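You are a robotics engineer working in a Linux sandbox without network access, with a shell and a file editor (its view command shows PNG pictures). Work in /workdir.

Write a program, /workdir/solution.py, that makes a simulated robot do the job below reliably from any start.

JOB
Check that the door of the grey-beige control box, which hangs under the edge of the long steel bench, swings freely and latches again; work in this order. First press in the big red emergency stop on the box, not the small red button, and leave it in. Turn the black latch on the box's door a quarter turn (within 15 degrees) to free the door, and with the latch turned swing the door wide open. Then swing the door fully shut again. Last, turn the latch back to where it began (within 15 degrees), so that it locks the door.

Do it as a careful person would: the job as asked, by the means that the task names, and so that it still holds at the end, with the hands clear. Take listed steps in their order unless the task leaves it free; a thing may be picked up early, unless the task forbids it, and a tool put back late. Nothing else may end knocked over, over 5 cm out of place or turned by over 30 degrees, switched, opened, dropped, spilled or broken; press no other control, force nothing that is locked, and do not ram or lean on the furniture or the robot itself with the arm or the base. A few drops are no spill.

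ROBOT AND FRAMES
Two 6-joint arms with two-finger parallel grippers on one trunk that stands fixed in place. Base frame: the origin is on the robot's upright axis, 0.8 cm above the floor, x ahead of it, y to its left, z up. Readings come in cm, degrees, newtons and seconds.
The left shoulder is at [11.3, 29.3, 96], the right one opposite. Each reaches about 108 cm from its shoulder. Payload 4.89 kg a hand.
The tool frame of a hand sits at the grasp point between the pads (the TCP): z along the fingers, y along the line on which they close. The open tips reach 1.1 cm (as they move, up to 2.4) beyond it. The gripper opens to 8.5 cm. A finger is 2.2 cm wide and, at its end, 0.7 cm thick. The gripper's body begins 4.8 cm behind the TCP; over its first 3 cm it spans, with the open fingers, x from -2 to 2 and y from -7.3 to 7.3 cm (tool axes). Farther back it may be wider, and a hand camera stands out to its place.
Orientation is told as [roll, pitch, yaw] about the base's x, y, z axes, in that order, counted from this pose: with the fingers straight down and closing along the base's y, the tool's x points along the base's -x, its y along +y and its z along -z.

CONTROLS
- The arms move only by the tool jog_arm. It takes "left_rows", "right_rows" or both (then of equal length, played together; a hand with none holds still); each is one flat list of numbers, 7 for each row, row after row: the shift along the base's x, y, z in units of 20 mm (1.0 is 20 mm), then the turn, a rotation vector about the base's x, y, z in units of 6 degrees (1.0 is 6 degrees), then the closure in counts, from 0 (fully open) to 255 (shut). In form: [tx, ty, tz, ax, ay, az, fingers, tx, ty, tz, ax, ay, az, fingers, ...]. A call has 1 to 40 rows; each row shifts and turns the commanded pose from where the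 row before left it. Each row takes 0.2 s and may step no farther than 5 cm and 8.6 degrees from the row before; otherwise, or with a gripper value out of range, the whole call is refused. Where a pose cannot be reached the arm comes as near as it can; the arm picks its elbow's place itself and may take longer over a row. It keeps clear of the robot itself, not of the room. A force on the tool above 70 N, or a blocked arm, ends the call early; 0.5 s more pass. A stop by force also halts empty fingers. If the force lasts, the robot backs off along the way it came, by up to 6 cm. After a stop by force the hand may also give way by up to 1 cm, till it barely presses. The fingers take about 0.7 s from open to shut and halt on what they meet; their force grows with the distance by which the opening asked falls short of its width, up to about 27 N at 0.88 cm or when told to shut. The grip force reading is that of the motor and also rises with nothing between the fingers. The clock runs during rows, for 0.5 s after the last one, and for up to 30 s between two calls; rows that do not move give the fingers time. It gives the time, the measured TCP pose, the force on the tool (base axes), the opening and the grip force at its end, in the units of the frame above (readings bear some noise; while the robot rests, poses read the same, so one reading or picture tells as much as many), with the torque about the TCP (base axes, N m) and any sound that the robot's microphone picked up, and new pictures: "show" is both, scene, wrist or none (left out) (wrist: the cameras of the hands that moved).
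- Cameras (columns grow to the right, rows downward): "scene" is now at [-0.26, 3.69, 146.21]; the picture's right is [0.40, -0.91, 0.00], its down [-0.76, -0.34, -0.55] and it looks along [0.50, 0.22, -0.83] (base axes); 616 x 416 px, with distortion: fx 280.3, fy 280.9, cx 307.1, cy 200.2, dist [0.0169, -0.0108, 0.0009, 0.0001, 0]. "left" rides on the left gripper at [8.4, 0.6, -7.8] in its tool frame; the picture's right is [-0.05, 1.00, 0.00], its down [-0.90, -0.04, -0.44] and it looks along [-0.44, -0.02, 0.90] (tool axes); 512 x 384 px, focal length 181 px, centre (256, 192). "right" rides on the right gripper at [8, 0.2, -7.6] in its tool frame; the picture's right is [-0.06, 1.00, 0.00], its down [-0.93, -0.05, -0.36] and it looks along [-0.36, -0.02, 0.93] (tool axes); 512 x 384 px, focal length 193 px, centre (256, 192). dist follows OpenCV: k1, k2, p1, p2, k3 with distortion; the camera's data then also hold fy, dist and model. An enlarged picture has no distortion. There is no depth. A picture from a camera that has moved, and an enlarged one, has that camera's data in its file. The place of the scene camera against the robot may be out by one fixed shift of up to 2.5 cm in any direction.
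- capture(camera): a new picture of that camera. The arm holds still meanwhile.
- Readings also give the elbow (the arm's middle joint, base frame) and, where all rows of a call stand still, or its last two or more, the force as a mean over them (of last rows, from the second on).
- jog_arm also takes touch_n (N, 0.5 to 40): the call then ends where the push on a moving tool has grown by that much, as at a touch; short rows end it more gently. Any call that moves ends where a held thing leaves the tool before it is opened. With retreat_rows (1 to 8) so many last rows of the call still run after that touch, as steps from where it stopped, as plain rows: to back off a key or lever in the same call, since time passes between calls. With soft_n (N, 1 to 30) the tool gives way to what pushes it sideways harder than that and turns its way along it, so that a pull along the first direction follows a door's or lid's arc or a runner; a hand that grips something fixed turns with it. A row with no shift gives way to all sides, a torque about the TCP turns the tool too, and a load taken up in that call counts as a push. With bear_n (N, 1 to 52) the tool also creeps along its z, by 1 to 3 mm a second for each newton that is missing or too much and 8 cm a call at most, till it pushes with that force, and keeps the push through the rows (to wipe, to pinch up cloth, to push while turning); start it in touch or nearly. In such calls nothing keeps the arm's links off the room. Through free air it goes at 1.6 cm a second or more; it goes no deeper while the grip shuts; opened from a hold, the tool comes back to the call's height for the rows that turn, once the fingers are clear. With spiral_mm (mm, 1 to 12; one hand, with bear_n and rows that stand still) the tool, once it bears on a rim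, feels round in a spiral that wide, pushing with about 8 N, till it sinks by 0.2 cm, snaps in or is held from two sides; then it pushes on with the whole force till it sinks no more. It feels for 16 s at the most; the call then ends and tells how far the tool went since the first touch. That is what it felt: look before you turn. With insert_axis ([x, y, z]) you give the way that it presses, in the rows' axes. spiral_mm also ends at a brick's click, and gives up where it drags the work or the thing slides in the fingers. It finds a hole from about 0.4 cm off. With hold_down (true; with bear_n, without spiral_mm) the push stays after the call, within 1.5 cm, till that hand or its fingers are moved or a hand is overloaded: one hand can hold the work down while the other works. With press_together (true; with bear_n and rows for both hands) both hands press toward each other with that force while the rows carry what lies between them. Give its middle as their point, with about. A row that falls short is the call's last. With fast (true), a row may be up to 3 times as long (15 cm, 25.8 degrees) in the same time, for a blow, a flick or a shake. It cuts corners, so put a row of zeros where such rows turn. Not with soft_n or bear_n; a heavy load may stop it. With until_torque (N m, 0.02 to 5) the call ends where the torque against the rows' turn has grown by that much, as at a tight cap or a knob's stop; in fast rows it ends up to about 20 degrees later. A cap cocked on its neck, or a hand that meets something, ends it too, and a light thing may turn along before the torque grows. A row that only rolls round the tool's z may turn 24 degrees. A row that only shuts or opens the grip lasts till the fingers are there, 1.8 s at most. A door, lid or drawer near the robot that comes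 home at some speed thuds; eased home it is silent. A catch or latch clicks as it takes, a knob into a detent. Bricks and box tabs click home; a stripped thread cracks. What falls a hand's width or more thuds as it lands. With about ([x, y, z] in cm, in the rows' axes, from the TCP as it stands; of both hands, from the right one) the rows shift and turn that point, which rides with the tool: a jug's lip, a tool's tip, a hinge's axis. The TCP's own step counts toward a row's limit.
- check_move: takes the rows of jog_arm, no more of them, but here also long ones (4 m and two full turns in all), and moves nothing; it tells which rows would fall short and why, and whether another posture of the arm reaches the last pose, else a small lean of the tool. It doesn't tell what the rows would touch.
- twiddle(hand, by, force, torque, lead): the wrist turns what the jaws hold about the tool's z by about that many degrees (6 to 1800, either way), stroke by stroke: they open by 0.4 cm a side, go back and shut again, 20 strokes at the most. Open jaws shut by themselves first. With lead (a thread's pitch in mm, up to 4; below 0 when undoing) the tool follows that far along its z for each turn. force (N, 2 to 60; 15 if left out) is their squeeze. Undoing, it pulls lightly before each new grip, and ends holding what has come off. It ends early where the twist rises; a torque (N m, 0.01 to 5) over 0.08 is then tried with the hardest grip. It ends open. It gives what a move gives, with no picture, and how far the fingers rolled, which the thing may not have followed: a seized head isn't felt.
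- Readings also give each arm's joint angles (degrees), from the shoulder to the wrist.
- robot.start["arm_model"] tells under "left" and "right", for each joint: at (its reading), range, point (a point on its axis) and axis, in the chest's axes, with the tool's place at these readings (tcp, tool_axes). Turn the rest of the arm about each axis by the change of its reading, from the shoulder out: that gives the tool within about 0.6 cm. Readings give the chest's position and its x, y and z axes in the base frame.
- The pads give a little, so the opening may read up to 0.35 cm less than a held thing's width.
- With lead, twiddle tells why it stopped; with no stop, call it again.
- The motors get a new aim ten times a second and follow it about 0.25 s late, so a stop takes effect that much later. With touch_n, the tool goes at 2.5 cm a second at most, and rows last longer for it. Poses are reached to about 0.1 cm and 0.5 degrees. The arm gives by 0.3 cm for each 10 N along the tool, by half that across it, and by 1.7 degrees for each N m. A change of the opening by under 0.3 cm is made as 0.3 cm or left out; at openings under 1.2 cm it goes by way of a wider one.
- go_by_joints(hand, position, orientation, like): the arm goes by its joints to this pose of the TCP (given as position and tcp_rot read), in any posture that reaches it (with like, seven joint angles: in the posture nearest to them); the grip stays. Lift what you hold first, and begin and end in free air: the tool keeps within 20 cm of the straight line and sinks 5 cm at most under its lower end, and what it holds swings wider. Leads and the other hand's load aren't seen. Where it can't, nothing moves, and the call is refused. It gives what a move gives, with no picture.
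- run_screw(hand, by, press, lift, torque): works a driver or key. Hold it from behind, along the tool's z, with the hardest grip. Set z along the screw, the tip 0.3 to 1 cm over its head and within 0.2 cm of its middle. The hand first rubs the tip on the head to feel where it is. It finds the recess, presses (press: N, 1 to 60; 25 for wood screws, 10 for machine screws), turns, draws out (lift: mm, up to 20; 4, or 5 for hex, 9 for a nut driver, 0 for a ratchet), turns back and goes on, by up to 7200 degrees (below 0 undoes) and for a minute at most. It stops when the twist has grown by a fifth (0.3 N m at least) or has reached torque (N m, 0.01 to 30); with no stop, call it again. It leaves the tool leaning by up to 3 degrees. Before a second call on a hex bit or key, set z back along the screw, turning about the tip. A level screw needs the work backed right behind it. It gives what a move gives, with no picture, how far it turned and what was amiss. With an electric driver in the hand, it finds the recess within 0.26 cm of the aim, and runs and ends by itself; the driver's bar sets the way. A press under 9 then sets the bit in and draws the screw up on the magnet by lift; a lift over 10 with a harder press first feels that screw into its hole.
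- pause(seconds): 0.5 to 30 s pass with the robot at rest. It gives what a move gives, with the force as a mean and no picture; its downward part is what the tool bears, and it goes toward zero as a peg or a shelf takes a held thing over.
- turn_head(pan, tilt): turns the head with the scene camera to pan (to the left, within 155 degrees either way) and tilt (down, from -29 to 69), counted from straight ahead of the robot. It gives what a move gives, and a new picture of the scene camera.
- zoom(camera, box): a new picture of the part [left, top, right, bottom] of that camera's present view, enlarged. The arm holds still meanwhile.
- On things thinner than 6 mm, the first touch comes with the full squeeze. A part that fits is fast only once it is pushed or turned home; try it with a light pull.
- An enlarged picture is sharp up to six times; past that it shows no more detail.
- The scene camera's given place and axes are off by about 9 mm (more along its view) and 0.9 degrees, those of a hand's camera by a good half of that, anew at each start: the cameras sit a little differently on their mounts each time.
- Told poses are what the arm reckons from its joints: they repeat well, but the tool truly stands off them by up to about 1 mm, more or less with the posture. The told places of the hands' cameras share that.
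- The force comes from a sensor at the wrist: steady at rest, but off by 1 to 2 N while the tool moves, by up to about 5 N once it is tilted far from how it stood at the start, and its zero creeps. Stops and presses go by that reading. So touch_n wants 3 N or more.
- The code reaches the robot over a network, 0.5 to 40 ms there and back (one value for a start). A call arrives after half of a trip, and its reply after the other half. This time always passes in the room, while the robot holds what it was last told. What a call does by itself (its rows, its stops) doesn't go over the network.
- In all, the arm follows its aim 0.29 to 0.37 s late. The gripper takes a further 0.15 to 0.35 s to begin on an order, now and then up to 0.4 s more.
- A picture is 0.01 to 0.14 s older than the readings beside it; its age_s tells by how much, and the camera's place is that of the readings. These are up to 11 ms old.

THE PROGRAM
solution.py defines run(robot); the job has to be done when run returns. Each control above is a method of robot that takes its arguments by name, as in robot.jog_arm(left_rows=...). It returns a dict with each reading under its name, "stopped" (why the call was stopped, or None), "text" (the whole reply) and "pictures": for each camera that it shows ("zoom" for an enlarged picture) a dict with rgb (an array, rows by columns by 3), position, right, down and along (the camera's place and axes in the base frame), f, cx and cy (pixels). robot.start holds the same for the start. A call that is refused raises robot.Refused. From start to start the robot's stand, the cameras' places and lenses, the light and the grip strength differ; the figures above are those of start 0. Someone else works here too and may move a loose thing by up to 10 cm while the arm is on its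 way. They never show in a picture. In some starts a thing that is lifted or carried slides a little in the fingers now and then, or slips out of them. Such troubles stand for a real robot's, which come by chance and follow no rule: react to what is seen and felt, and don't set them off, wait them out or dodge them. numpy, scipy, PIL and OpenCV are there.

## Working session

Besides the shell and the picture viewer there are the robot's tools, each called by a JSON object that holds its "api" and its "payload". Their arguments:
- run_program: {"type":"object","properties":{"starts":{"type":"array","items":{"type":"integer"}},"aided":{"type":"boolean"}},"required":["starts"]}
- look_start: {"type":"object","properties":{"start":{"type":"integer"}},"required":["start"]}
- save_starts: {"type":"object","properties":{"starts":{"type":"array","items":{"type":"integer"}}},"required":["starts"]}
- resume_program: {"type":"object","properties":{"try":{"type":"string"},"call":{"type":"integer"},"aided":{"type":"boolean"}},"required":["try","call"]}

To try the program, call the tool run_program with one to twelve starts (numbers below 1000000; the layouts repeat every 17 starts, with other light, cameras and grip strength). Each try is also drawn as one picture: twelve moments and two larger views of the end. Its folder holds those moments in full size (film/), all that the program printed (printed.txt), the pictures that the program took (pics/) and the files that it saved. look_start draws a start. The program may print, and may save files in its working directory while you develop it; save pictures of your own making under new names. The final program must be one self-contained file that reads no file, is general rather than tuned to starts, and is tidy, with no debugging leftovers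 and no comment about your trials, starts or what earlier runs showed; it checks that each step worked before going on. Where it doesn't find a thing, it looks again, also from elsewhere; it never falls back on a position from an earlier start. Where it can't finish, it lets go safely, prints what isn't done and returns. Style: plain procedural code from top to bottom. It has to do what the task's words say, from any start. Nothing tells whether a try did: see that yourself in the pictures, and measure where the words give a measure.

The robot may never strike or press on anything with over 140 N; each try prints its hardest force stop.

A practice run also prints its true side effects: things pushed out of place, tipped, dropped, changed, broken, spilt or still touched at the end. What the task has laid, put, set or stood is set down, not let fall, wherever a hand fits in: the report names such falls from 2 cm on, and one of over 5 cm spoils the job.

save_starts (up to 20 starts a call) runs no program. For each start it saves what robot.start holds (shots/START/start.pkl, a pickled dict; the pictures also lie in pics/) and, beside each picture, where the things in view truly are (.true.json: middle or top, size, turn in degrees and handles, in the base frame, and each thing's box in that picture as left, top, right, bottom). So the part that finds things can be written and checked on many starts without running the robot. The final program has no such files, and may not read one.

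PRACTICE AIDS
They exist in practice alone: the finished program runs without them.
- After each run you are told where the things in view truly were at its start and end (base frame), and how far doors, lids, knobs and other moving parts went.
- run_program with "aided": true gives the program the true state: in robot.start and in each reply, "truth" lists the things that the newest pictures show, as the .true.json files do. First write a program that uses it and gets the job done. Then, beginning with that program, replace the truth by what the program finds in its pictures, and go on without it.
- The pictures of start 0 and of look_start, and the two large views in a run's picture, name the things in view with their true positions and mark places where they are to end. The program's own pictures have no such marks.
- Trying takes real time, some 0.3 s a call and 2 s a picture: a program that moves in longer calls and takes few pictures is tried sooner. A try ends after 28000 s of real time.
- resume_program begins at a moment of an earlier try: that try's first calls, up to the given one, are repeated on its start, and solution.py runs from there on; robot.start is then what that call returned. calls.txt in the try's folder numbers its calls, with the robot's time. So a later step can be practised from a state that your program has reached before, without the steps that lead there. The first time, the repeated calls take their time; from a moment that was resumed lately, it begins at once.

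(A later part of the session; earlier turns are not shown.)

{"api": "run_program", "payload": {"starts": [73109,73110,73111,73112,73113,73114,73115,73116]}}

```text
start 73109: the program ran to its end; ended at 226 s after 64 calls; force stops 0; side effects: none; picture: runs/015_start73109/film.png
truly, at the start (base frame, cm): line control box emergency stop middle [71.1, 26.9, 64.0], slid to 0.0 (shut 0.0, open 0.9); control box latch middle [72.5, 33.6, 53.2], turned to 0.0 degrees (shut 0.0, open 90.0); control box door middle [74.5, 29.4, 47.0], turned to 0.0 degrees (shut 0.0, open 100.0); snapped rubber band middle [61.8, 46.9, 81.2]; carton blank middle [76.8, 9.9, 81.7], turned -160.0 degrees; carton blank middle [76.7, 10.2, 81.5], turned -163.0 degrees; carton blank middle [76.7, 10.5, 81.3], turned -166.0 degrees; carton blank middle [76.6, 10.8, 81.1], turned -169.0 degrees; tape measure middle [68.0, 65.3, 82.8], turned 153.0 degrees; drive shaft middle [73.9, -15.0, 61.0], turned to 0.0 degrees (shut 0.0, open 360.0); cardboard pad middle [76.1, 32.0, 81.2], turned -173.0 degrees; carton blank middle [92.6, -0.3, 81.3], turned -136.0 degrees; carton blank middle [84.8, -21.0, 81.2], turned -161.0 degrees; line drive button middle [72.7, 31.6, 63.7], slid to -0.0 (shut 0.0, open 0.4)
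truly, at the end (base frame, cm): line control box emergency stop middle [72.0, 27.0, 64.0], slid to 0.9 (shut 0.0, open 0.9); control box latch middle [72.5, 33.6, 53.2], turned to 6.6 degrees (shut 0.0, open 90.0); control box door middle [74.5, 29.4, 47.0], turned to 0.0 degrees (shut 0.0, open 100.0); line drive button middle [72.7, 31.6, 63.7], slid to -0.0 (shut 0.0, open 0.4); snapped rubber band middle [61.8, 46.9, 81.2]; cardboard pad middle [76.1, 32.0, 81.2], turned -173.0 degrees; carton blank middle [76.6, 10.8, 81.1], turned -169.0 degrees; carton blank middle [76.7, 10.5, 81.3], turned -166.0 degrees; carton blank middle [76.7, 10.2, 81.5], turned -163.0 degrees; carton blank middle [76.8, 9.9, 81.7], turned -160.0 degrees; drive shaft middle [73.9, -15.0, 61.0], turned to 0.0 degrees (shut 0.0, open 360.0)
truly, parts that move: line control box emergency stop slides from 0 (shut) to 9 (open) mm: 0 at the start, 0 to 9 on the way, 9 at the end; control box latch turns from 0 (shut) to 90 (open) degrees: 0 at the start, 0 to 89.7 on the way, 6.6 at the end; control box door turns from 0 (shut) to 100 (open) degrees: 0 at the start, 0 to 95.2 on the way, 0 at the end; drive shaft turns from 0 (shut) to 360 (open) degrees: 0 at the start, 0 to 0 on the way, 0 at the end; line drive button slides from 0 (shut) to 4 (open) mm: -0 at the start, -0 to -0 on the way, -0 at the end; line control box isolator switch turns from 0 (shut) to 90 (open) degrees: 90 at the start, 90 to 90 on the way, 90 at the end
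Done: stop in by 0.9 cm, door at 0.3 degrees, latch at 6.7.

start 73110: the program ran to its end; ended at 235 s after 58 calls; force stops 0; side effects: none; picture: runs/015_start73110/film.png
truly, at the start (base frame, cm): line control box emergency stop middle [75.7, -8.4, 63.9], slid to 0.0 (shut 0.0, open 0.9); control box latch middle [78.1, -2.0, 53.1], turned to 0.0 degrees (shut 0.0, open 90.0); control box door middle [79.4, -6.4, 46.9], turned to 0.0 degrees (shut 0.0, open 100.0); snapped rubber band middle [69.4, 12.8, 81.1]; tape measure middle [80.8, 20.0, 82.6], turned -176.0 degrees; carton blank middle [78.8, -25.7, 81.4], turned -172.0 degrees; carton blank middle [78.8, -26.0, 81.6], turned -169.0 degrees; carton blank middle [78.8, -25.4, 81.2], turned -175.0 degrees; carton blank middle [78.7, -25.1, 81.0], turned -178.0 degrees; cardboard pad middle [81.4, -4.1, 81.1], turned 178.0 degrees; line drive button middle [78.0, -3.9, 63.6], slid to -0.0 (shut 0.0, open 0.4); cardboard pad middle [101.7, 23.2, 81.0], turned 178.0 degrees; drive shaft middle [72.2, -50.2, 60.8], turned to 0.0 degrees (shut 0.0, open 360.0); carton blank middle [88.1, -40.7, 81.0], turned -146.0 degrees; carton blank middle [88.5, -41.0, 81.2], turned -150.0 degrees
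truly, at the end (base frame, cm): line control box emergency stop middle [76.6, -8.4, 63.9], slid to 0.9 (shut 0.0, open 0.9); control box latch middle [78.1, -2.0, 53.1], turned to 6.8 degrees (shut 0.0, open 90.0); control box door middle [79.4, -6.4, 46.9], turned to 0.0 degrees (shut 0.0, open 100.0); line drive button middle [78.0, -3.9, 63.6], slid to -0.0 (shut 0.0, open 0.4); snapped rubber band middle [69.4, 12.8, 81.1]; cardboard pad middle [81.4, -4.1, 81.1], turned 178.0 degrees; carton blank middle [78.7, -25.1, 81.0], turned -178.0 degrees; carton blank middle [78.8, -25.4, 81.2], turned -175.0 degrees; carton blank middle [78.8, -25.7, 81.4], turned -172.0 degrees; carton blank middle [78.8, -26.0, 81.6], turned -169.0 degrees; drive shaft middle [72.2, -50.2, 60.8], turned to 0.0 degrees (shut 0.0, open 360.0)
truly, parts that move: line control box emergency stop slides from 0 (shut) to 9 (open) mm: 0 at the start, 0 to 9 on the way, 9 at the end; control box latch turns from 0 (shut) to 90 (open) degrees: 0 at the start, 0 to 90 on the way, 6.8 at the end; control box door turns from 0 (shut) to 100 (open) degrees: 0 at the start, 0 to 96.1 on the way, 0 at the end; line drive button slides from 0 (shut) to 4 (open) mm: -0 at the start, -0 to -0 on the way, -0 at the end; drive shaft turns from 0 (shut) to 360 (open) degrees: 0 at the start, 0 to 0 on the way, 0 at the end; line control box isolator switch turns from 0 (shut) to 90 (open) degrees: 90 at the start, 90 to 90 on the way, 90 at the end
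Done: stop in by 0.9 cm, door at -0.1 degrees, latch at 7.5.

start 73111: the program ran to its end; ended at 225 s after 59 calls; force stops 0; side effects: none; picture: runs/015_start73111/film.png
truly, at the start (base frame, cm): line control box emergency stop middle [88.0, 29.4, 63.7], slid to 0.0 (shut 0.0, open 0.9); control box latch middle [90.7, 35.6, 52.9], turned to 0.0 degrees (shut 0.0, open 90.0); control box door middle [91.8, 31.2, 46.6], turned to 0.0 degrees (shut 0.0, open 100.0); carton blank middle [85.7, -4.0, 81.3], turned -91.0 degrees; carton blank middle [85.8, -3.1, 81.0], turned -92.0 degrees; carton blank middle [86.2, -3.7, 80.7], turned -93.0 degrees; carton blank middle [90.4, 10.9, 81.4], turned -167.0 degrees; carton blank middle [90.4, 11.1, 81.3], turned -170.0 degrees; carton blank middle [90.4, 11.4, 81.0], turned -173.0 degrees; carton blank middle [90.4, 11.7, 80.8], turned -176.0 degrees; drive shaft middle [82.1, -12.2, 60.6], turned to 0.0 degrees (shut 0.0, open 360.0); carton blank middle [90.9, -23.3, 80.9], turned -154.0 degrees; tape measure middle [95.4, 59.1, 82.4], turned 151.0 degrees; carton blank middle [99.7, -1.8, 80.8], turned -176.0 degrees; carton blank middle [99.9, -2.3, 81.0], turned 180.0 degrees; line drive button middle [90.5, 33.7, 63.4], slid to -0.0 (shut 0.0, open 0.4)
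truly, at the end (base frame, cm): line control box emergency stop middle [88.9, 29.3, 63.7], slid to 0.9 (shut 0.0, open 0.9); control box latch middle [90.7, 35.6, 52.9], turned to 6.8 degrees (shut 0.0, open 90.0); control box door middle [91.8, 31.2, 46.6], turned to -0.0 degrees (shut 0.0, open 100.0); line drive button middle [90.5, 33.7, 63.4], slid to -0.0 (shut 0.0, open 0.4); cardboard pad middle [93.9, 33.4, 80.9], turned 175.0 degrees; carton blank middle [90.4, 11.7, 80.8], turned -176.0 degrees; carton blank middle [90.4, 11.4, 81.0], turned -173.0 degrees; carton blank middle [90.4, 11.1, 81.3], turned -170.0 degrees; carton blank middle [90.4, 10.9, 81.4], turned -167.0 degrees; drive shaft middle [82.1, -12.2, 60.6], turned to 0.0 degrees (shut 0.0, open 360.0)
truly, parts that move: line control box emergency stop slides from 0 (shut) to 9 (open) mm: 0 at the start, 0 to 9 on the way, 9 at the end; control box latch turns from 0 (shut) to 90 (open) degrees: 0 at the start, 0 to 90 on the way, 6.8 at the end; control box door turns from 0 (shut) to 100 (open) degrees: 0 at the start, 0 to 95.9 on the way, -0 at the end; drive shaft turns from 0 (shut) to 360 (open) degrees: 0 at the start, 0 to 0 on the way, 0 at the end; line drive button slides from 0 (shut) to 4 (open) mm: -0 at the start, -0 to -0 on the way, -0 at the end; line control box isolator switch turns from 0 (shut) to 90 (open) degrees: 90 at the start, 90 to 90 on the way, 90 at the end
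Done: stop in by 1.0 cm, door at -0.4 degrees, latch at 7.0.

start 73112: the program ran to its end; ended at 232 s after 59 calls; force stops 0; side effects: none; picture: runs/015_start73112/film.png
truly, at the start (base frame, cm): line control box emergency stop middle [80.5, 1.6, 62.2], slid to 0.0 (shut 0.0, open 0.9); control box latch middle [83.3, 7.8, 51.5], turned to 0.0 degrees (shut 0.0, open 90.0); control box door middle [84.3, 3.3, 45.2], turned to 0.0 degrees (shut 0.0, open 100.0); tape measure middle [88.8, 35.3, 81.0], turned -141.0 degrees; carton blank middle [82.1, -16.2, 79.9], turned -173.0 degrees; carton blank middle [82.1, -15.9, 79.7], turned -176.0 degrees; carton blank middle [82.1, -15.6, 79.5], turned -179.0 degrees; carton blank middle [82.1, -15.3, 79.4], turned 178.0 degrees; carton blank middle [79.1, -33.7, 79.8], turned -63.0 degrees; drive shaft middle [73.6, -39.8, 59.2], turned to 0.0 degrees (shut 0.0, open 360.0); cardboard pad middle [86.5, 5.5, 79.4], turned 174.0 degrees; line drive button middle [83.1, 5.9, 61.9], slid to -0.0 (shut 0.0, open 0.4); carton blank middle [92.0, -30.8, 79.4], turned -160.0 degrees; carton blank middle [92.3, -31.3, 79.6], turned -165.0 degrees
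truly, at the end (base frame, cm): line control box emergency stop middle [81.4, 1.5, 62.2], slid to 0.9 (shut 0.0, open 0.9); control box latch middle [83.3, 7.8, 51.4], turned to 6.3 degrees (shut 0.0, open 90.0); control box door middle [84.3, 3.3, 45.2], turned to 0.0 degrees (shut 0.0, open 100.0); line drive button middle [83.1, 5.9, 61.9], slid to -0.0 (shut 0.0, open 0.4); cardboard pad middle [86.5, 5.5, 79.4], turned 174.0 degrees; carton blank middle [82.1, -15.3, 79.4], turned 178.0 degrees; carton blank middle [82.1, -15.6, 79.5], turned -179.0 degrees; carton blank middle [82.1, -15.9, 79.7], turned -176.0 degrees; carton blank middle [82.1, -16.2, 79.9], turned -173.0 degrees; drive shaft middle [73.6, -39.8, 59.2], turned to 0.0 degrees (shut 0.0, open 360.0)
truly, parts that move: line control box emergency stop slides from 0 (shut) to 9 (open) mm: 0 at the start, 0 to 9 on the way, 9 at the end; control box latch turns from 0 (shut) to 90 (open) degrees: 0 at the start, 0 to 89.7 on the way, 6.3 at the end; control box door turns from 0 (shut) to 100 (open) degrees: 0 at the start, 0 to 95.1 on the way, 0 at the end; drive shaft turns from 0 (shut) to 360 (open) degrees: 0 at the start, 0 to 0 on the way, 0 at the end; line drive button slides from 0 (shut) to 4 (open) mm: -0 at the start, -0 to -0 on the way, -0 at the end; line control box isolator switch turns from 0 (shut) to 90 (open) degrees: 90 at the start, 90 to 90 on the way, 90 at the end
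Done: stop in by 1.0 cm, door at 0.4 degrees, latch at 6.5.

start 73113: the program ran to its end; ended at 241 s after 65 calls; force stops 0; side effects: none; picture: runs/015_start73113/film.png
truly, at the start (base frame, cm): line control box emergency stop middle [79.6, 4.5, 63.0], slid to 0.0 (shut 0.0, open 0.9); control box latch middle [82.4, 10.7, 52.3], turned to 0.0 degrees (shut 0.0, open 90.0); control box door middle [83.4, 6.2, 46.0], turned to 0.0 degrees (shut 0.0, open 100.0); tape measure middle [81.2, 39.7, 81.8], turned 147.0 degrees; carton blank middle [76.9, -28.9, 80.6], turned -92.0 degrees; carton blank middle [81.4, -13.3, 80.7], turned -173.0 degrees; carton blank middle [81.4, -13.0, 80.6], turned -176.0 degrees; carton blank middle [81.4, -12.7, 80.4], turned -179.0 degrees; carton blank middle [81.4, -12.4, 80.2], turned 178.0 degrees; cardboard pad middle [85.5, 8.4, 80.2], turned 174.0 degrees; carton blank middle [88.7, -30.0, 80.2], turned -169.0 degrees; line drive button middle [82.1, 8.8, 62.8], slid to -0.0 (shut 0.0, open 0.4); carton blank middle [88.9, -30.5, 80.4], turned -173.0 degrees; carton blank middle [82.5, -45.2, 80.2], turned -173.0 degrees
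truly, at the end (base frame, cm): line control box emergency stop middle [80.5, 4.4, 63.0], slid to 0.9 (shut 0.0, open 0.9); control box latch middle [82.4, 10.7, 52.3], turned to 6.4 degrees (shut 0.0, open 90.0); control box door middle [83.4, 6.2, 46.0], turned to 0.0 degrees (shut 0.0, open 100.0); line drive button middle [82.1, 8.8, 62.8], slid to -0.0 (shut 0.0, open 0.4); cardboard pad middle [85.5, 8.4, 80.2], turned 174.0 degrees; carton blank middle [81.4, -12.4, 80.2], turned 178.0 degrees; carton blank middle [81.4, -12.7, 80.4], turned -179.0 degrees; carton blank middle [81.4, -13.0, 80.6], turned -176.0 degrees; carton blank middle [81.4, -13.3, 80.7], turned -173.0 degrees; inner plug middle [69.0, -70.3, 80.9], turned -149.0 degrees; drive shaft middle [73.2, -37.0, 60.0], turned to 0.0 degrees (shut 0.0, open 360.0)
truly, parts that move: line control box emergency stop slides from 0 (shut) to 9 (open) mm: 0 at the start, 0 to 9 on the way, 9 at the end; control box latch turns from 0 (shut) to 90 (open) degrees: 0 at the start, 0 to 90 on the way, 6.4 at the end; control box door turns from 0 (shut) to 100 (open) degrees: 0 at the start, 0 to 94.8 on the way, 0 at the end; line drive button slides from 0 (shut) to 4 (open) mm: -0 at the start, -0 to -0 on the way, -0 at the end; line control box isolator switch turns from 0 (shut) to 90 (open) degrees: 90 at the start, 90 to 90 on the way, 90 at the end; drive shaft turns from 0 (shut) to 360 (open) degrees: 0 at the start, 0 to 0 on the way, 0 at the end
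Done: stop in by 1.0 cm, door at -0.4 degrees, latch at 7.2.

start 73114: the program ran to its end; ended at 229 s after 58 calls; force stops 0; side effects: none; picture: runs/015_start73114/film.png
truly, at the start (base frame, cm): line control box emergency stop middle [71.2, -4.8, 62.2], slid to 0.0 (shut 0.0, open 0.9); control box latch middle [73.0, 1.7, 51.4], turned to 0.0 degrees (shut 0.0, open 90.0); control box door middle [74.7, -2.5, 45.2], turned to 0.0 degrees (shut 0.0, open 100.0); snapped rubber band middle [63.1, 15.7, 79.4]; tape measure middle [69.0, 33.2, 80.9], turned 146.0 degrees; card scrap middle [64.4, 40.5, 79.2], turned 6.0 degrees; carton blank middle [73.6, -37.4, 79.5], turned -83.0 degrees; carton blank middle [73.7, -38.3, 79.8], turned -83.0 degrees; carton blank middle [75.7, -22.1, 79.9], turned -164.0 degrees; carton blank middle [75.7, -21.9, 79.7], turned -167.0 degrees; carton blank middle [75.6, -21.6, 79.5], turned -170.0 degrees; carton blank middle [75.6, -21.3, 79.3], turned -173.0 degrees; cardboard pad middle [76.4, -0.1, 79.4], turned -177.0 degrees; drive shaft middle [71.2, -46.8, 59.1], turned to 0.0 degrees (shut 0.0, open 360.0); carton blank middle [89.0, -35.0, 79.3], turned -134.0 degrees; carton blank middle [89.4, -35.2, 79.5], turned -139.0 degrees
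truly, at the end (base frame, cm): line control box emergency stop middle [72.1, -4.8, 62.2], slid to 0.9 (shut 0.0, open 0.9); control box latch middle [73.0, 1.7, 51.4], turned to 6.4 degrees (shut 0.0, open 90.0); control box door middle [74.7, -2.5, 45.2], turned to 0.0 degrees (shut 0.0, open 100.0); line drive button middle [73.0, -0.2, 61.9], slid to -0.0 (shut 0.0, open 0.4); snapped rubber band middle [63.1, 15.7, 79.4]; cardboard pad middle [76.4, -0.1, 79.4], turned -177.0 degrees; carton blank middle [75.6, -21.3, 79.3], turned -173.0 degrees; carton blank middle [75.6, -21.6, 79.5], turned -170.0 degrees; carton blank middle [75.7, -21.9, 79.7], turned -167.0 degrees; carton blank middle [75.7, -22.1, 79.9], turned -164.0 degrees; drive shaft middle [71.2, -46.8, 59.1], turned to 0.0 degrees (shut 0.0, open 360.0); card scrap middle [64.4, 40.5, 79.2], turned 6.0 degrees
truly, parts that move: line control box emergency stop slides from 0 (shut) to 9 (open) mm: 0 at the start, 0 to 9 on the way, 9 at the end; control box latch turns from 0 (shut) to 90 (open) degrees: 0 at the start, 0 to 90 on the way, 6.4 at the end; control box door turns from 0 (shut) to 100 (open) degrees: 0 at the start, 0 to 94.8 on the way, 0 at the end; drive shaft turns from 0 (shut) to 360 (open) degrees: 0 at the start, 0 to 0 on the way, 0 at the end; line drive button slides from 0 (shut) to 4 (open) mm: -0 at the start, -0 to -0 on the way, -0 at the end
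Done: stop in by 0.9 cm, door at 0.1 degrees, latch at 6.5.

start 73115: the program ran to its end; ended at 233 s after 58 calls; force stops 0; side effects: none; picture: runs/015_start73115/film.png
truly, at the start (base frame, cm): line control box emergency stop middle [78.5, 1.3, 63.4], slid to 0.0 (shut 0.0, open 0.9); control box latch middle [80.7, 7.7, 52.6], turned to 0.0 degrees (shut 0.0, open 90.0); control box door middle [82.1, 3.4, 46.3], turned to 0.0 degrees (shut 0.0, open 100.0); carton blank middle [80.7, -31.3, 80.7], turned -62.0 degrees; carton blank middle [81.1, -32.1, 80.9], turned -61.0 degrees; carton blank middle [81.8, -16.3, 81.1], turned -168.0 degrees; carton blank middle [81.8, -16.0, 81.0], turned -171.0 degrees; carton blank middle [81.8, -15.7, 80.7], turned -174.0 degrees; carton blank middle [81.8, -15.4, 80.5], turned -177.0 degrees; carton blank middle [88.1, -29.6, 80.5], turned 178.0 degrees; carton blank middle [88.2, -30.1, 80.7], turned 174.0 degrees; tape measure middle [85.5, 31.7, 82.1], turned -126.0 degrees; carton blank middle [84.5, -49.4, 80.5], turned -168.0 degrees; drive shaft middle [75.7, -40.6, 60.3], turned to 0.0 degrees (shut 0.0, open 360.0); cardboard pad middle [84.0, 5.7, 80.5], turned 179.0 degrees; line drive button middle [80.6, 5.8, 63.0], slid to -0.0 (shut 0.0, open 0.4)
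truly, at the end (base frame, cm): line control box emergency stop middle [79.4, 1.3, 63.4], slid to 0.9 (shut 0.0, open 0.9); control box latch middle [80.7, 7.7, 52.6], turned to 6.7 degrees (shut 0.0, open 90.0); control box door middle [82.1, 3.4, 46.3], turned to 0.0 degrees (shut 0.0, open 100.0); line drive button middle [80.6, 5.8, 63.0], slid to -0.0 (shut 0.0, open 0.4); cardboard pad middle [84.0, 5.7, 80.5], turned 179.0 degrees; carton blank middle [81.8, -15.4, 80.5], turned -177.0 degrees; carton blank middle [81.8, -15.7, 80.7], turned -174.0 degrees; carton blank middle [81.8, -16.0, 81.0], turned -171.0 degrees; carton blank middle [81.8, -16.3, 81.1], turned -168.0 degrees; inner plug middle [73.3, -73.3, 81.2], turned 169.0 degrees; drive shaft middle [75.7, -40.6, 60.3], turned to 0.0 degrees (shut 0.0, open 360.0)
truly, parts that move: line control box emergency stop slides from 0 (shut) to 9 (open) mm: 0 at the start, 0 to 9 on the way, 9 at the end; control box latch turns from 0 (shut) to 90 (open) degrees: 0 at the start, 0 to 89.9 on the way, 6.7 at the end; control box door turns from 0 (shut) to 100 (open) degrees: 0 at the start, 0 to 94.6 on the way, 0 at the end; drive shaft turns from 0 (shut) to 360 (open) degrees: 0 at the start, 0 to 0 on the way, 0 at the end; line drive button slides from 0 (shut) to 4 (open) mm: -0 at the start, -0 to -0 on the way, -0 at the end; collar press air knob turns from 0 (shut) to 120 (open) degrees: 0 at the start, 0 to 0 on the way, 0 at the end
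Done: stop in by 1.0 cm, door at 0.2 degrees, latch at 6.5.

start 73116: the program ran to its end; ended at 241 s after 60 calls; force stops 0; side effects: none; picture: runs/015_start73116/film.png
truly, at the start (base frame, cm): line control box emergency stop middle [79.4, 0.8, 62.6], slid to 0.0 (shut 0.0, open 0.9); control box latch middle [81.7, 7.2, 51.8], turned to 0.0 degrees (shut 0.0, open 90.0); control box door middle [83.1, 2.8, 45.5], turned to 0.0 degrees (shut 0.0, open 100.0); carton blank middle [79.5, -31.9, 79.9], turned -88.0 degrees; carton blank middle [79.5, -32.8, 80.2], turned -87.0 degrees; carton blank middle [82.7, -16.8, 80.3], turned -168.0 degrees; carton blank middle [82.7, -16.6, 80.1], turned -171.0 degrees; carton blank middle [82.6, -16.3, 79.9], turned -174.0 degrees; carton blank middle [82.6, -16.0, 79.7], turned -177.0 degrees; carton blank middle [90.8, -29.3, 79.8], turned -165.0 degrees; carton blank middle [91.0, -29.8, 80.0], turned -170.0 degrees; carton blank middle [87.7, -48.3, 79.7], turned -170.0 degrees; drive shaft middle [76.3, -41.1, 59.5], turned to 0.0 degrees (shut 0.0, open 360.0); cardboard pad middle [85.0, 5.1, 79.8], turned 179.0 degrees; line drive button middle [81.6, 5.2, 62.3], slid to -0.0 (shut 0.0, open 0.4); inner plug middle [72.5, -72.1, 80.5], turned 179.0 degrees
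truly, at the end (base frame, cm): line control box emergency stop middle [80.3, 0.7, 62.6], slid to 0.9 (shut 0.0, open 0.9); control box latch middle [81.7, 7.2, 51.8], turned to 6.8 degrees (shut 0.0, open 90.0); control box door middle [83.1, 2.8, 45.5], turned to 0.0 degrees (shut 0.0, open 100.0); line drive button middle [81.6, 5.2, 62.3], slid to -0.0 (shut 0.0, open 0.4); cardboard pad middle [85.0, 5.1, 79.8], turned 179.0 degrees; carton blank middle [82.6, -16.0, 79.7], turned -177.0 degrees; carton blank middle [82.6, -16.3, 79.9], turned -174.0 degrees; carton blank middle [82.7, -16.6, 80.1], turned -171.0 degrees; carton blank middle [82.7, -16.8, 80.3], turned -168.0 degrees; inner plug middle [72.5, -72.1, 80.5], turned 179.0 degrees; drive shaft middle [76.3, -41.1, 59.5], turned to 0.0 degrees (shut 0.0, open 360.0)
truly, parts that move: line control box emergency stop slides from 0 (shut) to 9 (open) mm: 0 at the start, 0 to 9 on the way, 9 at the end; control box latch turns from 0 (shut) to 90 (open) degrees: 0 at the start, 0 to 89.9 on the way, 6.8 at the end; control box door turns from 0 (shut) to 100 (open) degrees: 0 at the start, 0 to 95.1 on the way, 0 at the end; drive shaft turns from 0 (shut) to 360 (open) degrees: 0 at the start, 0 to 0 on the way, 0 at the end; line drive button slides from 0 (shut) to 4 (open) mm: -0 at the start, -0 to -0 on the way, -0 at the end; line control box isolator switch turns from 0 (shut) to 90 (open) degrees: 90 at the start, 90 to 90 on the way, 90 at the end
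Done: stop in by 0.9 cm, door at 0.0 degrees, latch at 7.1.
```

{"api": "run_program", "payload": {"starts": [73117,73118,73119,73120,73121,73122,73123,73124,73125]}}

```text
start 73117: the program ran to its end; ended at 235 s after 65 calls; force stops 0; side effects: none; picture: runs/016_start73117/film.png
truly, at the start (base frame, cm): line control box emergency stop middle [85.5, 19.2, 62.2], slid to 0.0 (shut 0.0, open 0.9); control box latch middle [87.6, 25.7, 51.5], turned to 0.0 degrees (shut 0.0, open 90.0); control box door middle [89.1, 21.3, 45.2], turned to 0.0 degrees (shut 0.0, open 100.0); carton blank middle [86.3, -14.3, 79.8], turned -86.0 degrees; carton blank middle [86.3, -13.4, 79.6], turned -86.0 degrees; snapped rubber band middle [78.5, 40.2, 79.4]; carton blank middle [89.1, 1.7, 79.9], turned -167.0 degrees; carton blank middle [89.1, 2.0, 79.8], turned -170.0 degrees; carton blank middle [89.1, 2.3, 79.6], turned -173.0 degrees; carton blank middle [89.1, 2.6, 79.4], turned -176.0 degrees; carton blank middle [91.5, -31.8, 79.4], turned -154.0 degrees; tape measure middle [81.7, 56.2, 81.1], turned 147.0 degrees; drive shaft middle [83.4, -22.7, 59.2], turned to 0.0 degrees (shut 0.0, open 360.0); carton blank middle [101.8, -10.9, 79.4], turned -148.0 degrees; carton blank middle [102.2, -11.3, 79.6], turned -153.0 degrees; cardboard pad middle [91.0, 23.7, 79.4], turned -180.0 degrees
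truly, at the end (base frame, cm): line control box emergency stop middle [86.4, 19.2, 62.2], slid to 0.9 (shut 0.0, open 0.9); control box latch middle [87.6, 25.7, 51.5], turned to 6.7 degrees (shut 0.0, open 90.0); control box door middle [89.1, 21.3, 45.2], turned to 0.0 degrees (shut 0.0, open 100.0); line drive button middle [87.6, 23.7, 62.0], slid to -0.0 (shut 0.0, open 0.4); cardboard pad middle [91.0, 23.7, 79.4], turned -180.0 degrees; carton blank middle [89.1, 2.6, 79.4], turned -176.0 degrees; carton blank middle [89.1, 2.3, 79.6], turned -173.0 degrees; carton blank middle [89.1, 2.0, 79.8], turned -170.0 degrees; carton blank middle [89.1, 1.7, 79.9], turned -167.0 degrees; drive shaft middle [83.4, -22.7, 59.2], turned to 0.0 degrees (shut 0.0, open 360.0)
truly, parts that move: line control box emergency stop slides from 0 (shut) to 9 (open) mm: 0 at the start, 0 to 9 on the way, 9 at the end; control box latch turns from 0 (shut) to 90 (open) degrees: 0 at the start, 0 to 90 on the way, 6.7 at the end; control box door turns from 0 (shut) to 100 (open) degrees: 0 at the start, 0 to 95.6 on the way, 0 at the end; drive shaft turns from 0 (shut) to 360 (open) degrees: 0 at the start, 0 to 0 on the way, 0 at the end; line drive button slides from 0 (shut) to 4 (open) mm: -0 at the start, -0 to -0 on the way, -0 at the end; line control box isolator switch turns from 0 (shut) to 90 (open) degrees: 90 at the start, 90 to 90 on the way, 90 at the end
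Done: stop in by 0.8 cm, door at 0.7 degrees, latch at 6.9.

start 73118: the program ran to its end; ended at 242 s after 64 calls; force stops 0; side effects: none; picture: runs/016_start73118/film.png
truly, at the start (base frame, cm): line control box emergency stop middle [80.4, 9.9, 63.5], slid to 0.0 (shut 0.0, open 0.9); control box latch middle [82.7, 16.3, 52.7], turned to 0.0 degrees (shut 0.0, open 90.0); control box door middle [84.1, 11.9, 46.5], turned to 0.0 degrees (shut 0.0, open 100.0); snapped rubber band middle [74.0, 31.0, 80.7]; carton blank middle [80.3, -22.8, 80.8], turned -88.0 degrees; tape measure middle [79.4, 45.9, 82.2], turned -173.0 degrees; carton blank middle [80.3, -23.7, 81.1], turned -87.0 degrees; carton blank middle [83.6, -7.7, 81.2], turned -168.0 degrees; carton blank middle [83.6, -7.4, 81.0], turned -171.0 degrees; carton blank middle [83.6, -7.1, 80.8], turned -174.0 degrees; carton blank middle [83.6, -6.8, 80.6], turned -177.0 degrees; carton blank middle [90.4, -22.5, 80.7], turned -173.0 degrees; carton blank middle [90.6, -23.1, 80.9], turned -178.0 degrees; drive shaft middle [77.2, -32.0, 60.4], turned to 0.0 degrees (shut 0.0, open 360.0); cardboard pad middle [86.0, 14.2, 80.7], turned 179.0 degrees; carton blank middle [89.0, -40.0, 80.7], turned -154.0 degrees
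truly, at the end (base frame, cm): line control box emergency stop middle [81.3, 9.9, 63.5], slid to 0.9 (shut 0.0, open 0.9); control box latch middle [82.7, 16.3, 52.7], turned to 6.5 degrees (shut 0.0, open 90.0); control box door middle [84.1, 11.9, 46.5], turned to 0.0 degrees (shut 0.0, open 100.0); line drive button middle [82.6, 14.3, 63.2], slid to -0.0 (shut 0.0, open 0.4); cardboard pad middle [86.0, 14.2, 80.7], turned 179.0 degrees; carton blank middle [83.6, -6.8, 80.6], turned -177.0 degrees; carton blank middle [83.6, -7.1, 80.8], turned -174.0 degrees; carton blank middle [83.6, -7.4, 81.0], turned -171.0 degrees; carton blank middle [83.6, -7.7, 81.2], turned -168.0 degrees; drive shaft middle [77.2, -32.0, 60.4], turned to 0.0 degrees (shut 0.0, open 360.0)
truly, parts that move: line control box emergency stop slides from 0 (shut) to 9 (open) mm: 0 at the start, 0 to 9 on the way, 9 at the end; control box latch turns from 0 (shut) to 90 (open) degrees: 0 at the start, 0 to 90 on the way, 6.5 at the end; control box door turns from 0 (shut) to 100 (open) degrees: 0 at the start, 0 to 95 on the way, 0 at the end; drive shaft turns from 0 (shut) to 360 (open) degrees: 0 at the start, 0 to 0 on the way, 0 at the end; line drive button slides from 0 (shut) to 4 (open) mm: -0 at the start, -0 to -0 on the way, -0 at the end; line control box isolator switch turns from 0 (shut) to 90 (open) degrees: 90 at the start, 90 to 90 on the way, 90 at the end
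Done: stop in by 1.0 cm, door at 0.3 degrees, latch at 7.5.

start 73119: the program ran to its end; ended at 232 s after 58 calls; force stops 0; side effects: none; picture: runs/016_start73119/film.png
truly, at the start (base frame, cm): line control box emergency stop middle [88.4, 17.6, 62.8], slid to 0.0 (shut 0.0, open 0.9); control box latch middle [90.5, 24.1, 52.1], turned to 0.0 degrees (shut 0.0, open 90.0); control box door middle [92.0, 19.8, 45.8], turned to 0.0 degrees (shut 0.0, open 100.0); carton blank middle [89.6, -15.0, 80.1], turned -86.0 degrees; carton blank middle [89.6, -15.9, 80.4], turned -85.0 degrees; carton blank middle [90.0, -15.6, 79.9], turned -87.0 degrees; carton blank middle [92.3, 0.1, 80.5], turned -166.0 degrees; carton blank middle [92.2, 0.4, 80.4], turned -169.0 degrees; carton blank middle [92.2, 0.7, 80.2], turned -172.0 degrees; carton blank middle [92.2, 1.0, 80.0], turned -175.0 degrees; drive shaft middle [86.8, -24.4, 59.8], turned to 0.0 degrees (shut 0.0, open 360.0); line drive button middle [90.4, 22.1, 62.5], slid to -0.0 (shut 0.0, open 0.4); cardboard pad middle [93.9, 22.1, 80.0], turned -179.0 degrees; carton blank middle [103.5, -15.4, 80.0], turned -140.0 degrees; carton blank middle [104.0, -15.7, 80.1], turned -145.0 degrees
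truly, at the end (base frame, cm): line control box emergency stop middle [89.3, 17.6, 62.8], slid to 0.9 (shut 0.0, open 0.9); control box latch middle [90.5, 24.1, 52.0], turned to 6.6 degrees (shut 0.0, open 90.0); control box door middle [92.0, 19.8, 45.8], turned to 0.0 degrees (shut 0.0, open 100.0); line drive button middle [90.4, 22.1, 62.5], slid to -0.0 (shut 0.0, open 0.4); cardboard pad middle [93.9, 22.1, 80.0], turned -179.0 degrees; carton blank middle [92.2, 1.0, 80.0], turned -175.0 degrees; carton blank middle [92.2, 0.7, 80.2], turned -172.0 degrees; carton blank middle [92.2, 0.4, 80.4], turned -169.0 degrees; carton blank middle [92.3, 0.1, 80.5], turned -166.0 degrees; drive shaft middle [86.8, -24.4, 59.8], turned to 0.0 degrees (shut 0.0, open 360.0)
truly, parts that move: line control box emergency stop slides from 0 (shut) to 9 (open) mm: 0 at the start, 0 to 9 on the way, 9 at the end; control box latch turns from 0 (shut) to 90 (open) degrees: 0 at the start, 0 to 90 on the way, 6.6 at the end; control box door turns from 0 (shut) to 100 (open) degrees: 0 at the start, 0 to 94.7 on the way, 0 at the end; drive shaft turns from 0 (shut) to 360 (open) degrees: 0 at the start, 0 to 0 on the way, 0 at the end; line drive button slides from 0 (shut) to 4 (open) mm: -0 at the start, -0 to -0 on the way, -0 at the end; line control box isolator switch turns from 0 (shut) to 90 (open) degrees: 90 at the start, 90 to 90 on the way, 90 at the end
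Done: stop in by 1.1 cm, door at -0.3 degrees, latch at 7.5.

start 73120: the program ran to its end; ended at 91 s after 19 calls; force stops 0; side effects: none; picture: runs/016_start73120/film.png
truly, at the start (base frame, cm): line control box emergency stop middle [70.9, 18.0, 63.7], slid to 0.0 (shut 0.0, open 0.9); control box latch middle [73.2, 24.4, 53.0], turned to 0.0 degrees (shut 0.0, open 90.0); control box door middle [74.6, 20.1, 46.7], turned to 0.0 degrees (shut 0.0, open 100.0); carton blank middle [71.3, -14.7, 81.0], turned -87.0 degrees; carton blank middle [71.3, -15.6, 81.3], turned -87.0 degrees; carton blank middle [71.7, -15.2, 80.8], turned -88.0 degrees; carton blank middle [74.3, 0.4, 81.4], turned -168.0 degrees; carton blank middle [74.3, 0.7, 81.3], turned -171.0 degrees; carton blank middle [74.3, 1.0, 81.1], turned -174.0 degrees; carton blank middle [74.3, 1.3, 80.9], turned -177.0 degrees; card scrap middle [66.7, 56.9, 80.8], turned -28.0 degrees; tape measure middle [74.9, 46.7, 82.5], turned -121.0 degrees; drive shaft middle [68.2, -23.9, 60.7], turned to 0.0 degrees (shut 0.0, open 360.0); carton blank middle [78.3, -31.3, 80.9], turned -168.0 degrees; cardboard pad middle [76.5, 22.4, 80.9], turned 179.0 degrees
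truly, at the end (base frame, cm): line control box emergency stop middle [70.9, 18.0, 63.7], slid to 0.0 (shut 0.0, open 0.9); control box latch middle [73.2, 24.4, 53.0], turned to 0.0 degrees (shut 0.0, open 90.0); control box door middle [74.6, 20.1, 46.7], turned to 0.0 degrees (shut 0.0, open 100.0); line drive button middle [73.1, 22.5, 63.4], slid to -0.0 (shut 0.0, open 0.4); snapped rubber band middle [64.2, 39.0, 80.9]; cardboard pad middle [76.5, 22.4, 80.9], turned 179.0 degrees; carton blank middle [74.3, 1.3, 80.9], turned -177.0 degrees; carton blank middle [74.3, 1.0, 81.1], turned -174.0 degrees; carton blank middle [74.3, 0.7, 81.3], turned -171.0 degrees; carton blank middle [74.3, 0.4, 81.4], turned -168.0 degrees; inner plug middle [64.6, -54.9, 81.7], turned 179.0 degrees; carton blank middle [71.3, -14.7, 81.0], turned -87.0 degrees; carton blank middle [71.7, -15.2, 80.8], turned -88.0 degrees; carton blank middle [71.3, -15.6, 81.3], turned -87.0 degrees
truly, parts that move: line control box emergency stop slides from 0 (shut) to 9 (open) mm: 0 at the start, 0 to 0 on the way, 0 at the end; control box latch turns from 0 (shut) to 90 (open) degrees: 0 at the start, 0 to 0 on the way, 0 at the end; control box door turns from 0 (shut) to 100 (open) degrees: 0 at the start, 0 to 0 on the way, 0 at the end; drive shaft turns from 0 (shut) to 360 (open) degrees: 0 at the start, 0 to 0 on the way, 0 at the end; line drive button slides from 0 (shut) to 4 (open) mm: -0 at the start, -0 to -0 on the way, -0 at the end
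Stopped: the left hand did not get to [46.2 16.4 54.4]: out of reach. Not done: pressing the emergency stop; unlatching the door and swinging it open; shutting and latching the door.

start 73121: the program ran to its end; ended at 225 s after 57 calls; force stops 0; side effects: none; picture: runs/016_start73121/film.png
truly, at the start (base frame, cm): line control box emergency stop middle [84.8, 23.4, 62.2], slid to 0.0 (shut 0.0, open 0.9); control box latch middle [87.2, 29.7, 51.4], turned to 0.0 degrees (shut 0.0, open 90.0); control box door middle [88.5, 25.3, 45.1], turned to 0.0 degrees (shut 0.0, open 100.0); carton blank middle [84.4, -10.2, 79.8], turned -88.0 degrees; drive shaft middle [81.1, -18.5, 59.1], turned to 0.0 degrees (shut 0.0, open 360.0); carton blank middle [87.8, 5.7, 79.9], turned -169.0 degrees; carton blank middle [87.8, 6.0, 79.7], turned -172.0 degrees; carton blank middle [87.8, 6.3, 79.5], turned -175.0 degrees; carton blank middle [87.8, 6.6, 79.3], turned -178.0 degrees; carton blank middle [96.3, -8.9, 79.3], turned -173.0 degrees; carton blank middle [87.2, -28.1, 79.4], turned -153.0 degrees; carton blank middle [96.4, -9.4, 79.5], turned -178.0 degrees; tape measure middle [87.7, 60.0, 80.9], turned -149.0 degrees; cardboard pad middle [90.5, 27.6, 79.4], turned 178.0 degrees
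truly, at the end (base frame, cm): line control box emergency stop middle [85.7, 23.3, 62.2], slid to 0.9 (shut 0.0, open 0.9); control box latch middle [87.2, 29.7, 51.4], turned to 6.7 degrees (shut 0.0, open 90.0); control box door middle [88.5, 25.3, 45.1], turned to 0.0 degrees (shut 0.0, open 100.0); line drive button middle [87.1, 27.8, 61.9], slid to -0.0 (shut 0.0, open 0.4); cardboard pad middle [90.5, 27.6, 79.4], turned 178.0 degrees; carton blank middle [87.8, 6.6, 79.3], turned -178.0 degrees; carton blank middle [87.8, 6.3, 79.5], turned -175.0 degrees; carton blank middle [87.8, 6.0, 79.7], turned -172.0 degrees; carton blank middle [87.8, 5.7, 79.9], turned -169.0 degrees; drive shaft middle [81.1, -18.5, 59.1], turned to 0.0 degrees (shut 0.0, open 360.0)
truly, parts that move: line control box emergency stop slides from 0 (shut) to 9 (open) mm: 0 at the start, 0 to 9 on the way, 9 at the end; control box latch turns from 0 (shut) to 90 (open) degrees: 0 at the start, 0 to 90 on the way, 6.7 at the end; control box door turns from 0 (shut) to 100 (open) degrees: 0 at the start, 0 to 94.5 on the way, 0 at the end; drive shaft turns from 0 (shut) to 360 (open) degrees: 0 at the start, 0 to 0 on the way, 0 at the end; line drive button slides from 0 (shut) to 4 (open) mm: -0 at the start, -0 to -0 on the way, -0 at the end
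Done: stop in by 1.0 cm, door at 0.1 degrees, latch at 7.3.

start 73122: the program ran to its end; ended at 238 s after 65 calls; force stops 0; side effects: none; picture: runs/016_start73122/film.png
truly, at the start (base frame, cm): line control box emergency stop middle [78.7, 12.6, 63.4], slid to 0.0 (shut 0.0, open 0.9); control box latch middle [81.6, 18.7, 52.7], turned to 0.0 degrees (shut 0.0, open 90.0); control box door middle [82.6, 14.3, 46.4], turned to 0.0 degrees (shut 0.0, open 100.0); carton blank middle [80.3, -5.3, 81.2], turned -174.0 degrees; carton blank middle [80.3, -5.0, 81.0], turned -177.0 degrees; carton blank middle [75.6, -19.9, 80.8], turned -93.0 degrees; carton blank middle [80.3, -4.7, 80.8], turned -180.0 degrees; carton blank middle [80.3, -4.4, 80.6], turned 177.0 degrees; carton blank middle [75.6, -20.8, 81.0], turned -93.0 degrees; carton blank middle [76.0, -20.5, 80.5], turned -94.0 degrees; tape measure middle [81.0, 41.1, 82.2], turned -170.0 degrees; carton blank middle [90.3, -18.3, 80.9], turned -175.0 degrees; drive shaft middle [71.7, -28.8, 60.4], turned to 0.0 degrees (shut 0.0, open 360.0); cardboard pad middle [84.7, 16.4, 80.6], turned 173.0 degrees; line drive button middle [81.3, 16.8, 63.2], slid to -0.0 (shut 0.0, open 0.4); carton blank middle [81.1, -37.9, 80.6], turned -161.0 degrees
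truly, at the end (base frame, cm): line control box emergency stop middle [79.6, 12.5, 63.4], slid to 0.9 (shut 0.0, open 0.9); control box latch middle [81.6, 18.7, 52.7], turned to 6.9 degrees (shut 0.0, open 90.0); control box door middle [82.6, 14.3, 46.4], turned to 0.1 degrees (shut 0.0, open 100.0); line drive button middle [81.3, 16.8, 63.2], slid to -0.0 (shut 0.0, open 0.4); cardboard pad middle [84.7, 16.4, 80.6], turned 173.0 degrees; carton blank middle [80.3, -4.4, 80.6], turned 177.0 degrees; carton blank middle [80.3, -4.7, 80.8], turned -180.0 degrees; carton blank middle [80.3, -5.0, 81.0], turned -177.0 degrees; inner plug middle [68.0, -58.0, 81.3], turned 173.0 degrees; carton blank middle [80.3, -5.3, 81.2], turned -174.0 degrees; drive shaft middle [71.7, -28.8, 60.4], turned to 0.0 degrees (shut 0.0, open 360.0)
truly, parts that move: line control box emergency stop slides from 0 (shut) to 9 (open) mm: 0 at the start, 0 to 9 on the way, 9 at the end; control box latch turns from 0 (shut) to 90 (open) degrees: 0 at the start, 0 to 90 on the way, 6.9 at the end; control box door turns from 0 (shut) to 100 (open) degrees: 0 at the start, 0 to 95.1 on the way, 0.1 at the end; drive shaft turns from 0 (shut) to 360 (open) degrees: 0 at the start, 0 to 0 on the way, 0 at the end; line drive button slides from 0 (shut) to 4 (open) mm: -0 at the start, -0 to -0 on the way, -0 at the end; line control box isolator switch turns from 0 (shut) to 90 (open) degrees: 90 at the start, 90 to 90 on the way, 90 at the end
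Done: stop in by 0.9 cm, door at 0.5 degrees, latch at 7.6.

start 73123: the program ran to its end; ended at 219 s after 58 calls; force stops 0; side effects: none; picture: runs/016_start73123/film.png
truly, at the start (base frame, cm): line control box emergency stop middle [71.6, -60.9, 62.8], slid to 0.0 (shut 0.0, open 0.9); control box latch middle [78.0, -58.5, 52.0], turned to 0.0 degrees (shut 0.0, open 90.0); control box door middle [75.6, -62.4, 45.7], turned to 0.0 degrees (shut 0.0, open 100.0); carton blank middle [46.9, -82.3, 80.1], turned -137.0 degrees; carton blank middle [46.2, -82.8, 80.3], turned -137.0 degrees; carton blank middle [46.8, -82.9, 79.8], turned -138.0 degrees; carton blank middle [60.4, -74.9, 80.4], turned 142.0 degrees; carton blank middle [60.6, -74.7, 80.3], turned 139.0 degrees; carton blank middle [60.8, -74.5, 80.1], turned 136.0 degrees; carton blank middle [61.0, -74.3, 79.9], turned 134.0 degrees; drive shaft middle [37.9, -85.9, 59.7], turned to 0.0 degrees (shut 0.0, open 360.0); carton blank middle [37.6, -99.6, 79.9], turned 154.0 degrees; cardboard pad middle [78.6, -62.3, 80.0], turned 129.0 degrees; line drive button middle [76.4, -59.7, 62.5], slid to -0.0 (shut 0.0, open 0.4)
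truly, at the end (base frame, cm): line control box emergency stop middle [72.2, -61.6, 62.8], slid to 0.9 (shut 0.0, open 0.9); control box latch middle [78.0, -58.5, 52.0], turned to 6.4 degrees (shut 0.0, open 90.0); control box door middle [75.6, -62.4, 45.7], turned to 0.0 degrees (shut 0.0, open 100.0); line drive button middle [76.4, -59.7, 62.5], slid to -0.0 (shut 0.0, open 0.4); cardboard pad middle [78.6, -62.3, 80.0], turned 129.0 degrees; carton blank middle [61.0, -74.3, 79.9], turned 134.0 degrees; carton blank middle [60.8, -74.5, 80.1], turned 136.0 degrees; carton blank middle [60.6, -74.7, 80.3], turned 139.0 degrees; carton blank middle [60.4, -74.9, 80.4], turned 142.0 degrees; drive shaft middle [37.9, -85.9, 59.7], turned to 0.0 degrees (shut 0.0, open 360.0)
truly, parts that move: line control box emergency stop slides from 0 (shut) to 9 (open) mm: 0 at the start, 0 to 9 on the way, 9 at the end; control box latch turns from 0 (shut) to 90 (open) degrees: 0 at the start, 0 to 90 on the way, 6.4 at the end; control box door turns from 0 (shut) to 100 (open) degrees: 0 at the start, 0 to 95.7 on the way, 0 at the end; drive shaft turns from 0 (shut) to 360 (open) degrees: 0 at the start, 0 to 0 on the way, 0 at the end; line drive button slides from 0 (shut) to 4 (open) mm: -0 at the start, -0 to -0 on the way, -0 at the end
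Done: stop in by 0.8 cm, door at 0.4 degrees, latch at 7.1.

start 73124: the program ran to its end; ended at 235 s after 58 calls; force stops 0; side effects: none; picture: runs/016_start73124/film.png
truly, at the start (base frame, cm): line control box emergency stop middle [72.8, 0.9, 62.4], slid to 0.0 (shut 0.0, open 0.9); control box latch middle [75.3, 7.2, 51.7], turned to 0.0 degrees (shut 0.0, open 90.0); control box door middle [76.6, 2.8, 45.4], turned to 0.0 degrees (shut 0.0, open 100.0); carton blank middle [75.5, -16.5, 80.0], turned -173.0 degrees; carton blank middle [75.5, -16.8, 80.1], turned -170.0 degrees; carton blank middle [75.5, -16.2, 79.8], turned -176.0 degrees; carton blank middle [75.5, -15.9, 79.6], turned -179.0 degrees; carton blank middle [71.8, -31.7, 79.8], turned -90.0 degrees; carton blank middle [71.8, -32.6, 80.0], turned -89.0 degrees; tape measure middle [76.1, 39.3, 81.2], turned -155.0 degrees; cardboard pad middle [78.6, 5.1, 79.6], turned 177.0 degrees; carton blank middle [85.2, -30.1, 79.6], turned -173.0 degrees; carton blank middle [85.4, -30.6, 79.8], turned -177.0 degrees; drive shaft middle [68.4, -40.9, 59.4], turned to 0.0 degrees (shut 0.0, open 360.0); carton blank middle [76.2, -49.2, 79.6], turned -163.0 degrees
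truly, at the end (base frame, cm): line control box emergency stop middle [73.7, 0.9, 62.4], slid to 0.9 (shut 0.0, open 0.9); control box latch middle [75.3, 7.2, 51.6], turned to 6.6 degrees (shut 0.0, open 90.0); control box door middle [76.6, 2.8, 45.4], turned to 0.0 degrees (shut 0.0, open 100.0); line drive button middle [75.2, 5.3, 62.1], slid to -0.0 (shut 0.0, open 0.4); cardboard pad middle [78.6, 5.1, 79.6], turned 177.0 degrees; carton blank middle [75.5, -15.9, 79.6], turned -179.0 degrees; carton blank middle [75.5, -16.2, 79.8], turned -176.0 degrees; carton blank middle [75.5, -16.5, 80.0], turned -173.0 degrees; carton blank middle [75.5, -16.8, 80.1], turned -170.0 degrees; drive shaft middle [68.4, -40.9, 59.4], turned to 0.0 degrees (shut 0.0, open 360.0)
truly, parts that move: line control box emergency stop slides from 0 (shut) to 9 (open) mm: 0 at the start, 0 to 9 on the way, 9 at the end; control box latch turns from 0 (shut) to 90 (open) degrees: 0 at the start, 0 to 90 on the way, 6.6 at the end; control box door turns from 0 (shut) to 100 (open) degrees: 0 at the start, 0 to 95.3 on the way, 0 at the end; drive shaft turns from 0 (shut) to 360 (open) degrees: 0 at the start, 0 to 0 on the way, 0 at the end; line drive button slides from 0 (shut) to 4 (open) mm: -0 at the start, -0 to -0 on the way, -0 at the end; line control box isolator switch turns from 0 (shut) to 90 (open) degrees: 90 at the start, 90 to 90 on the way, 90 at the end
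Done: stop in by 0.9 cm, door at 0.4 degrees, latch at 6.8.

start 73125: the simulator could not run this start; take another
```

```bash
cd /workdir && for d in runs/014_* runs/015_*; do echo $d $(sed '/go_by_joints/q' $d/calls.txt | awk '$4!="jog_arm"{printf "%s",substr($4,1,1)}') $(sed '1,/go_by_joints/d' $d/calls.txt | grep -c zoom); done
```

```text
runs/014_start5100 tzg 5
runs/014_start5101 tzzzzzczzg 5
runs/014_start5102 tzg 5
runs/014_start5103 tzzzzzczzg 5
runs/014_start5104 tzg 5
runs/014_start5105 tzg 5
runs/014_start5106 tzzzzzczctzg 5
runs/014_start5107 tzg 5
runs/014_start5108 tzg 5
runs/015_start73109 tzzzzzczzg 5
runs/015_start73110 tzg 5
runs/015_start73111 tzzg 5
runs/015_start73112 tzg 5
runs/015_start73113 tzzzzzczzg 5
runs/015_start73114 tzg 5
runs/015_start73115 tzg 5
runs/015_start73116 tzg 5
```

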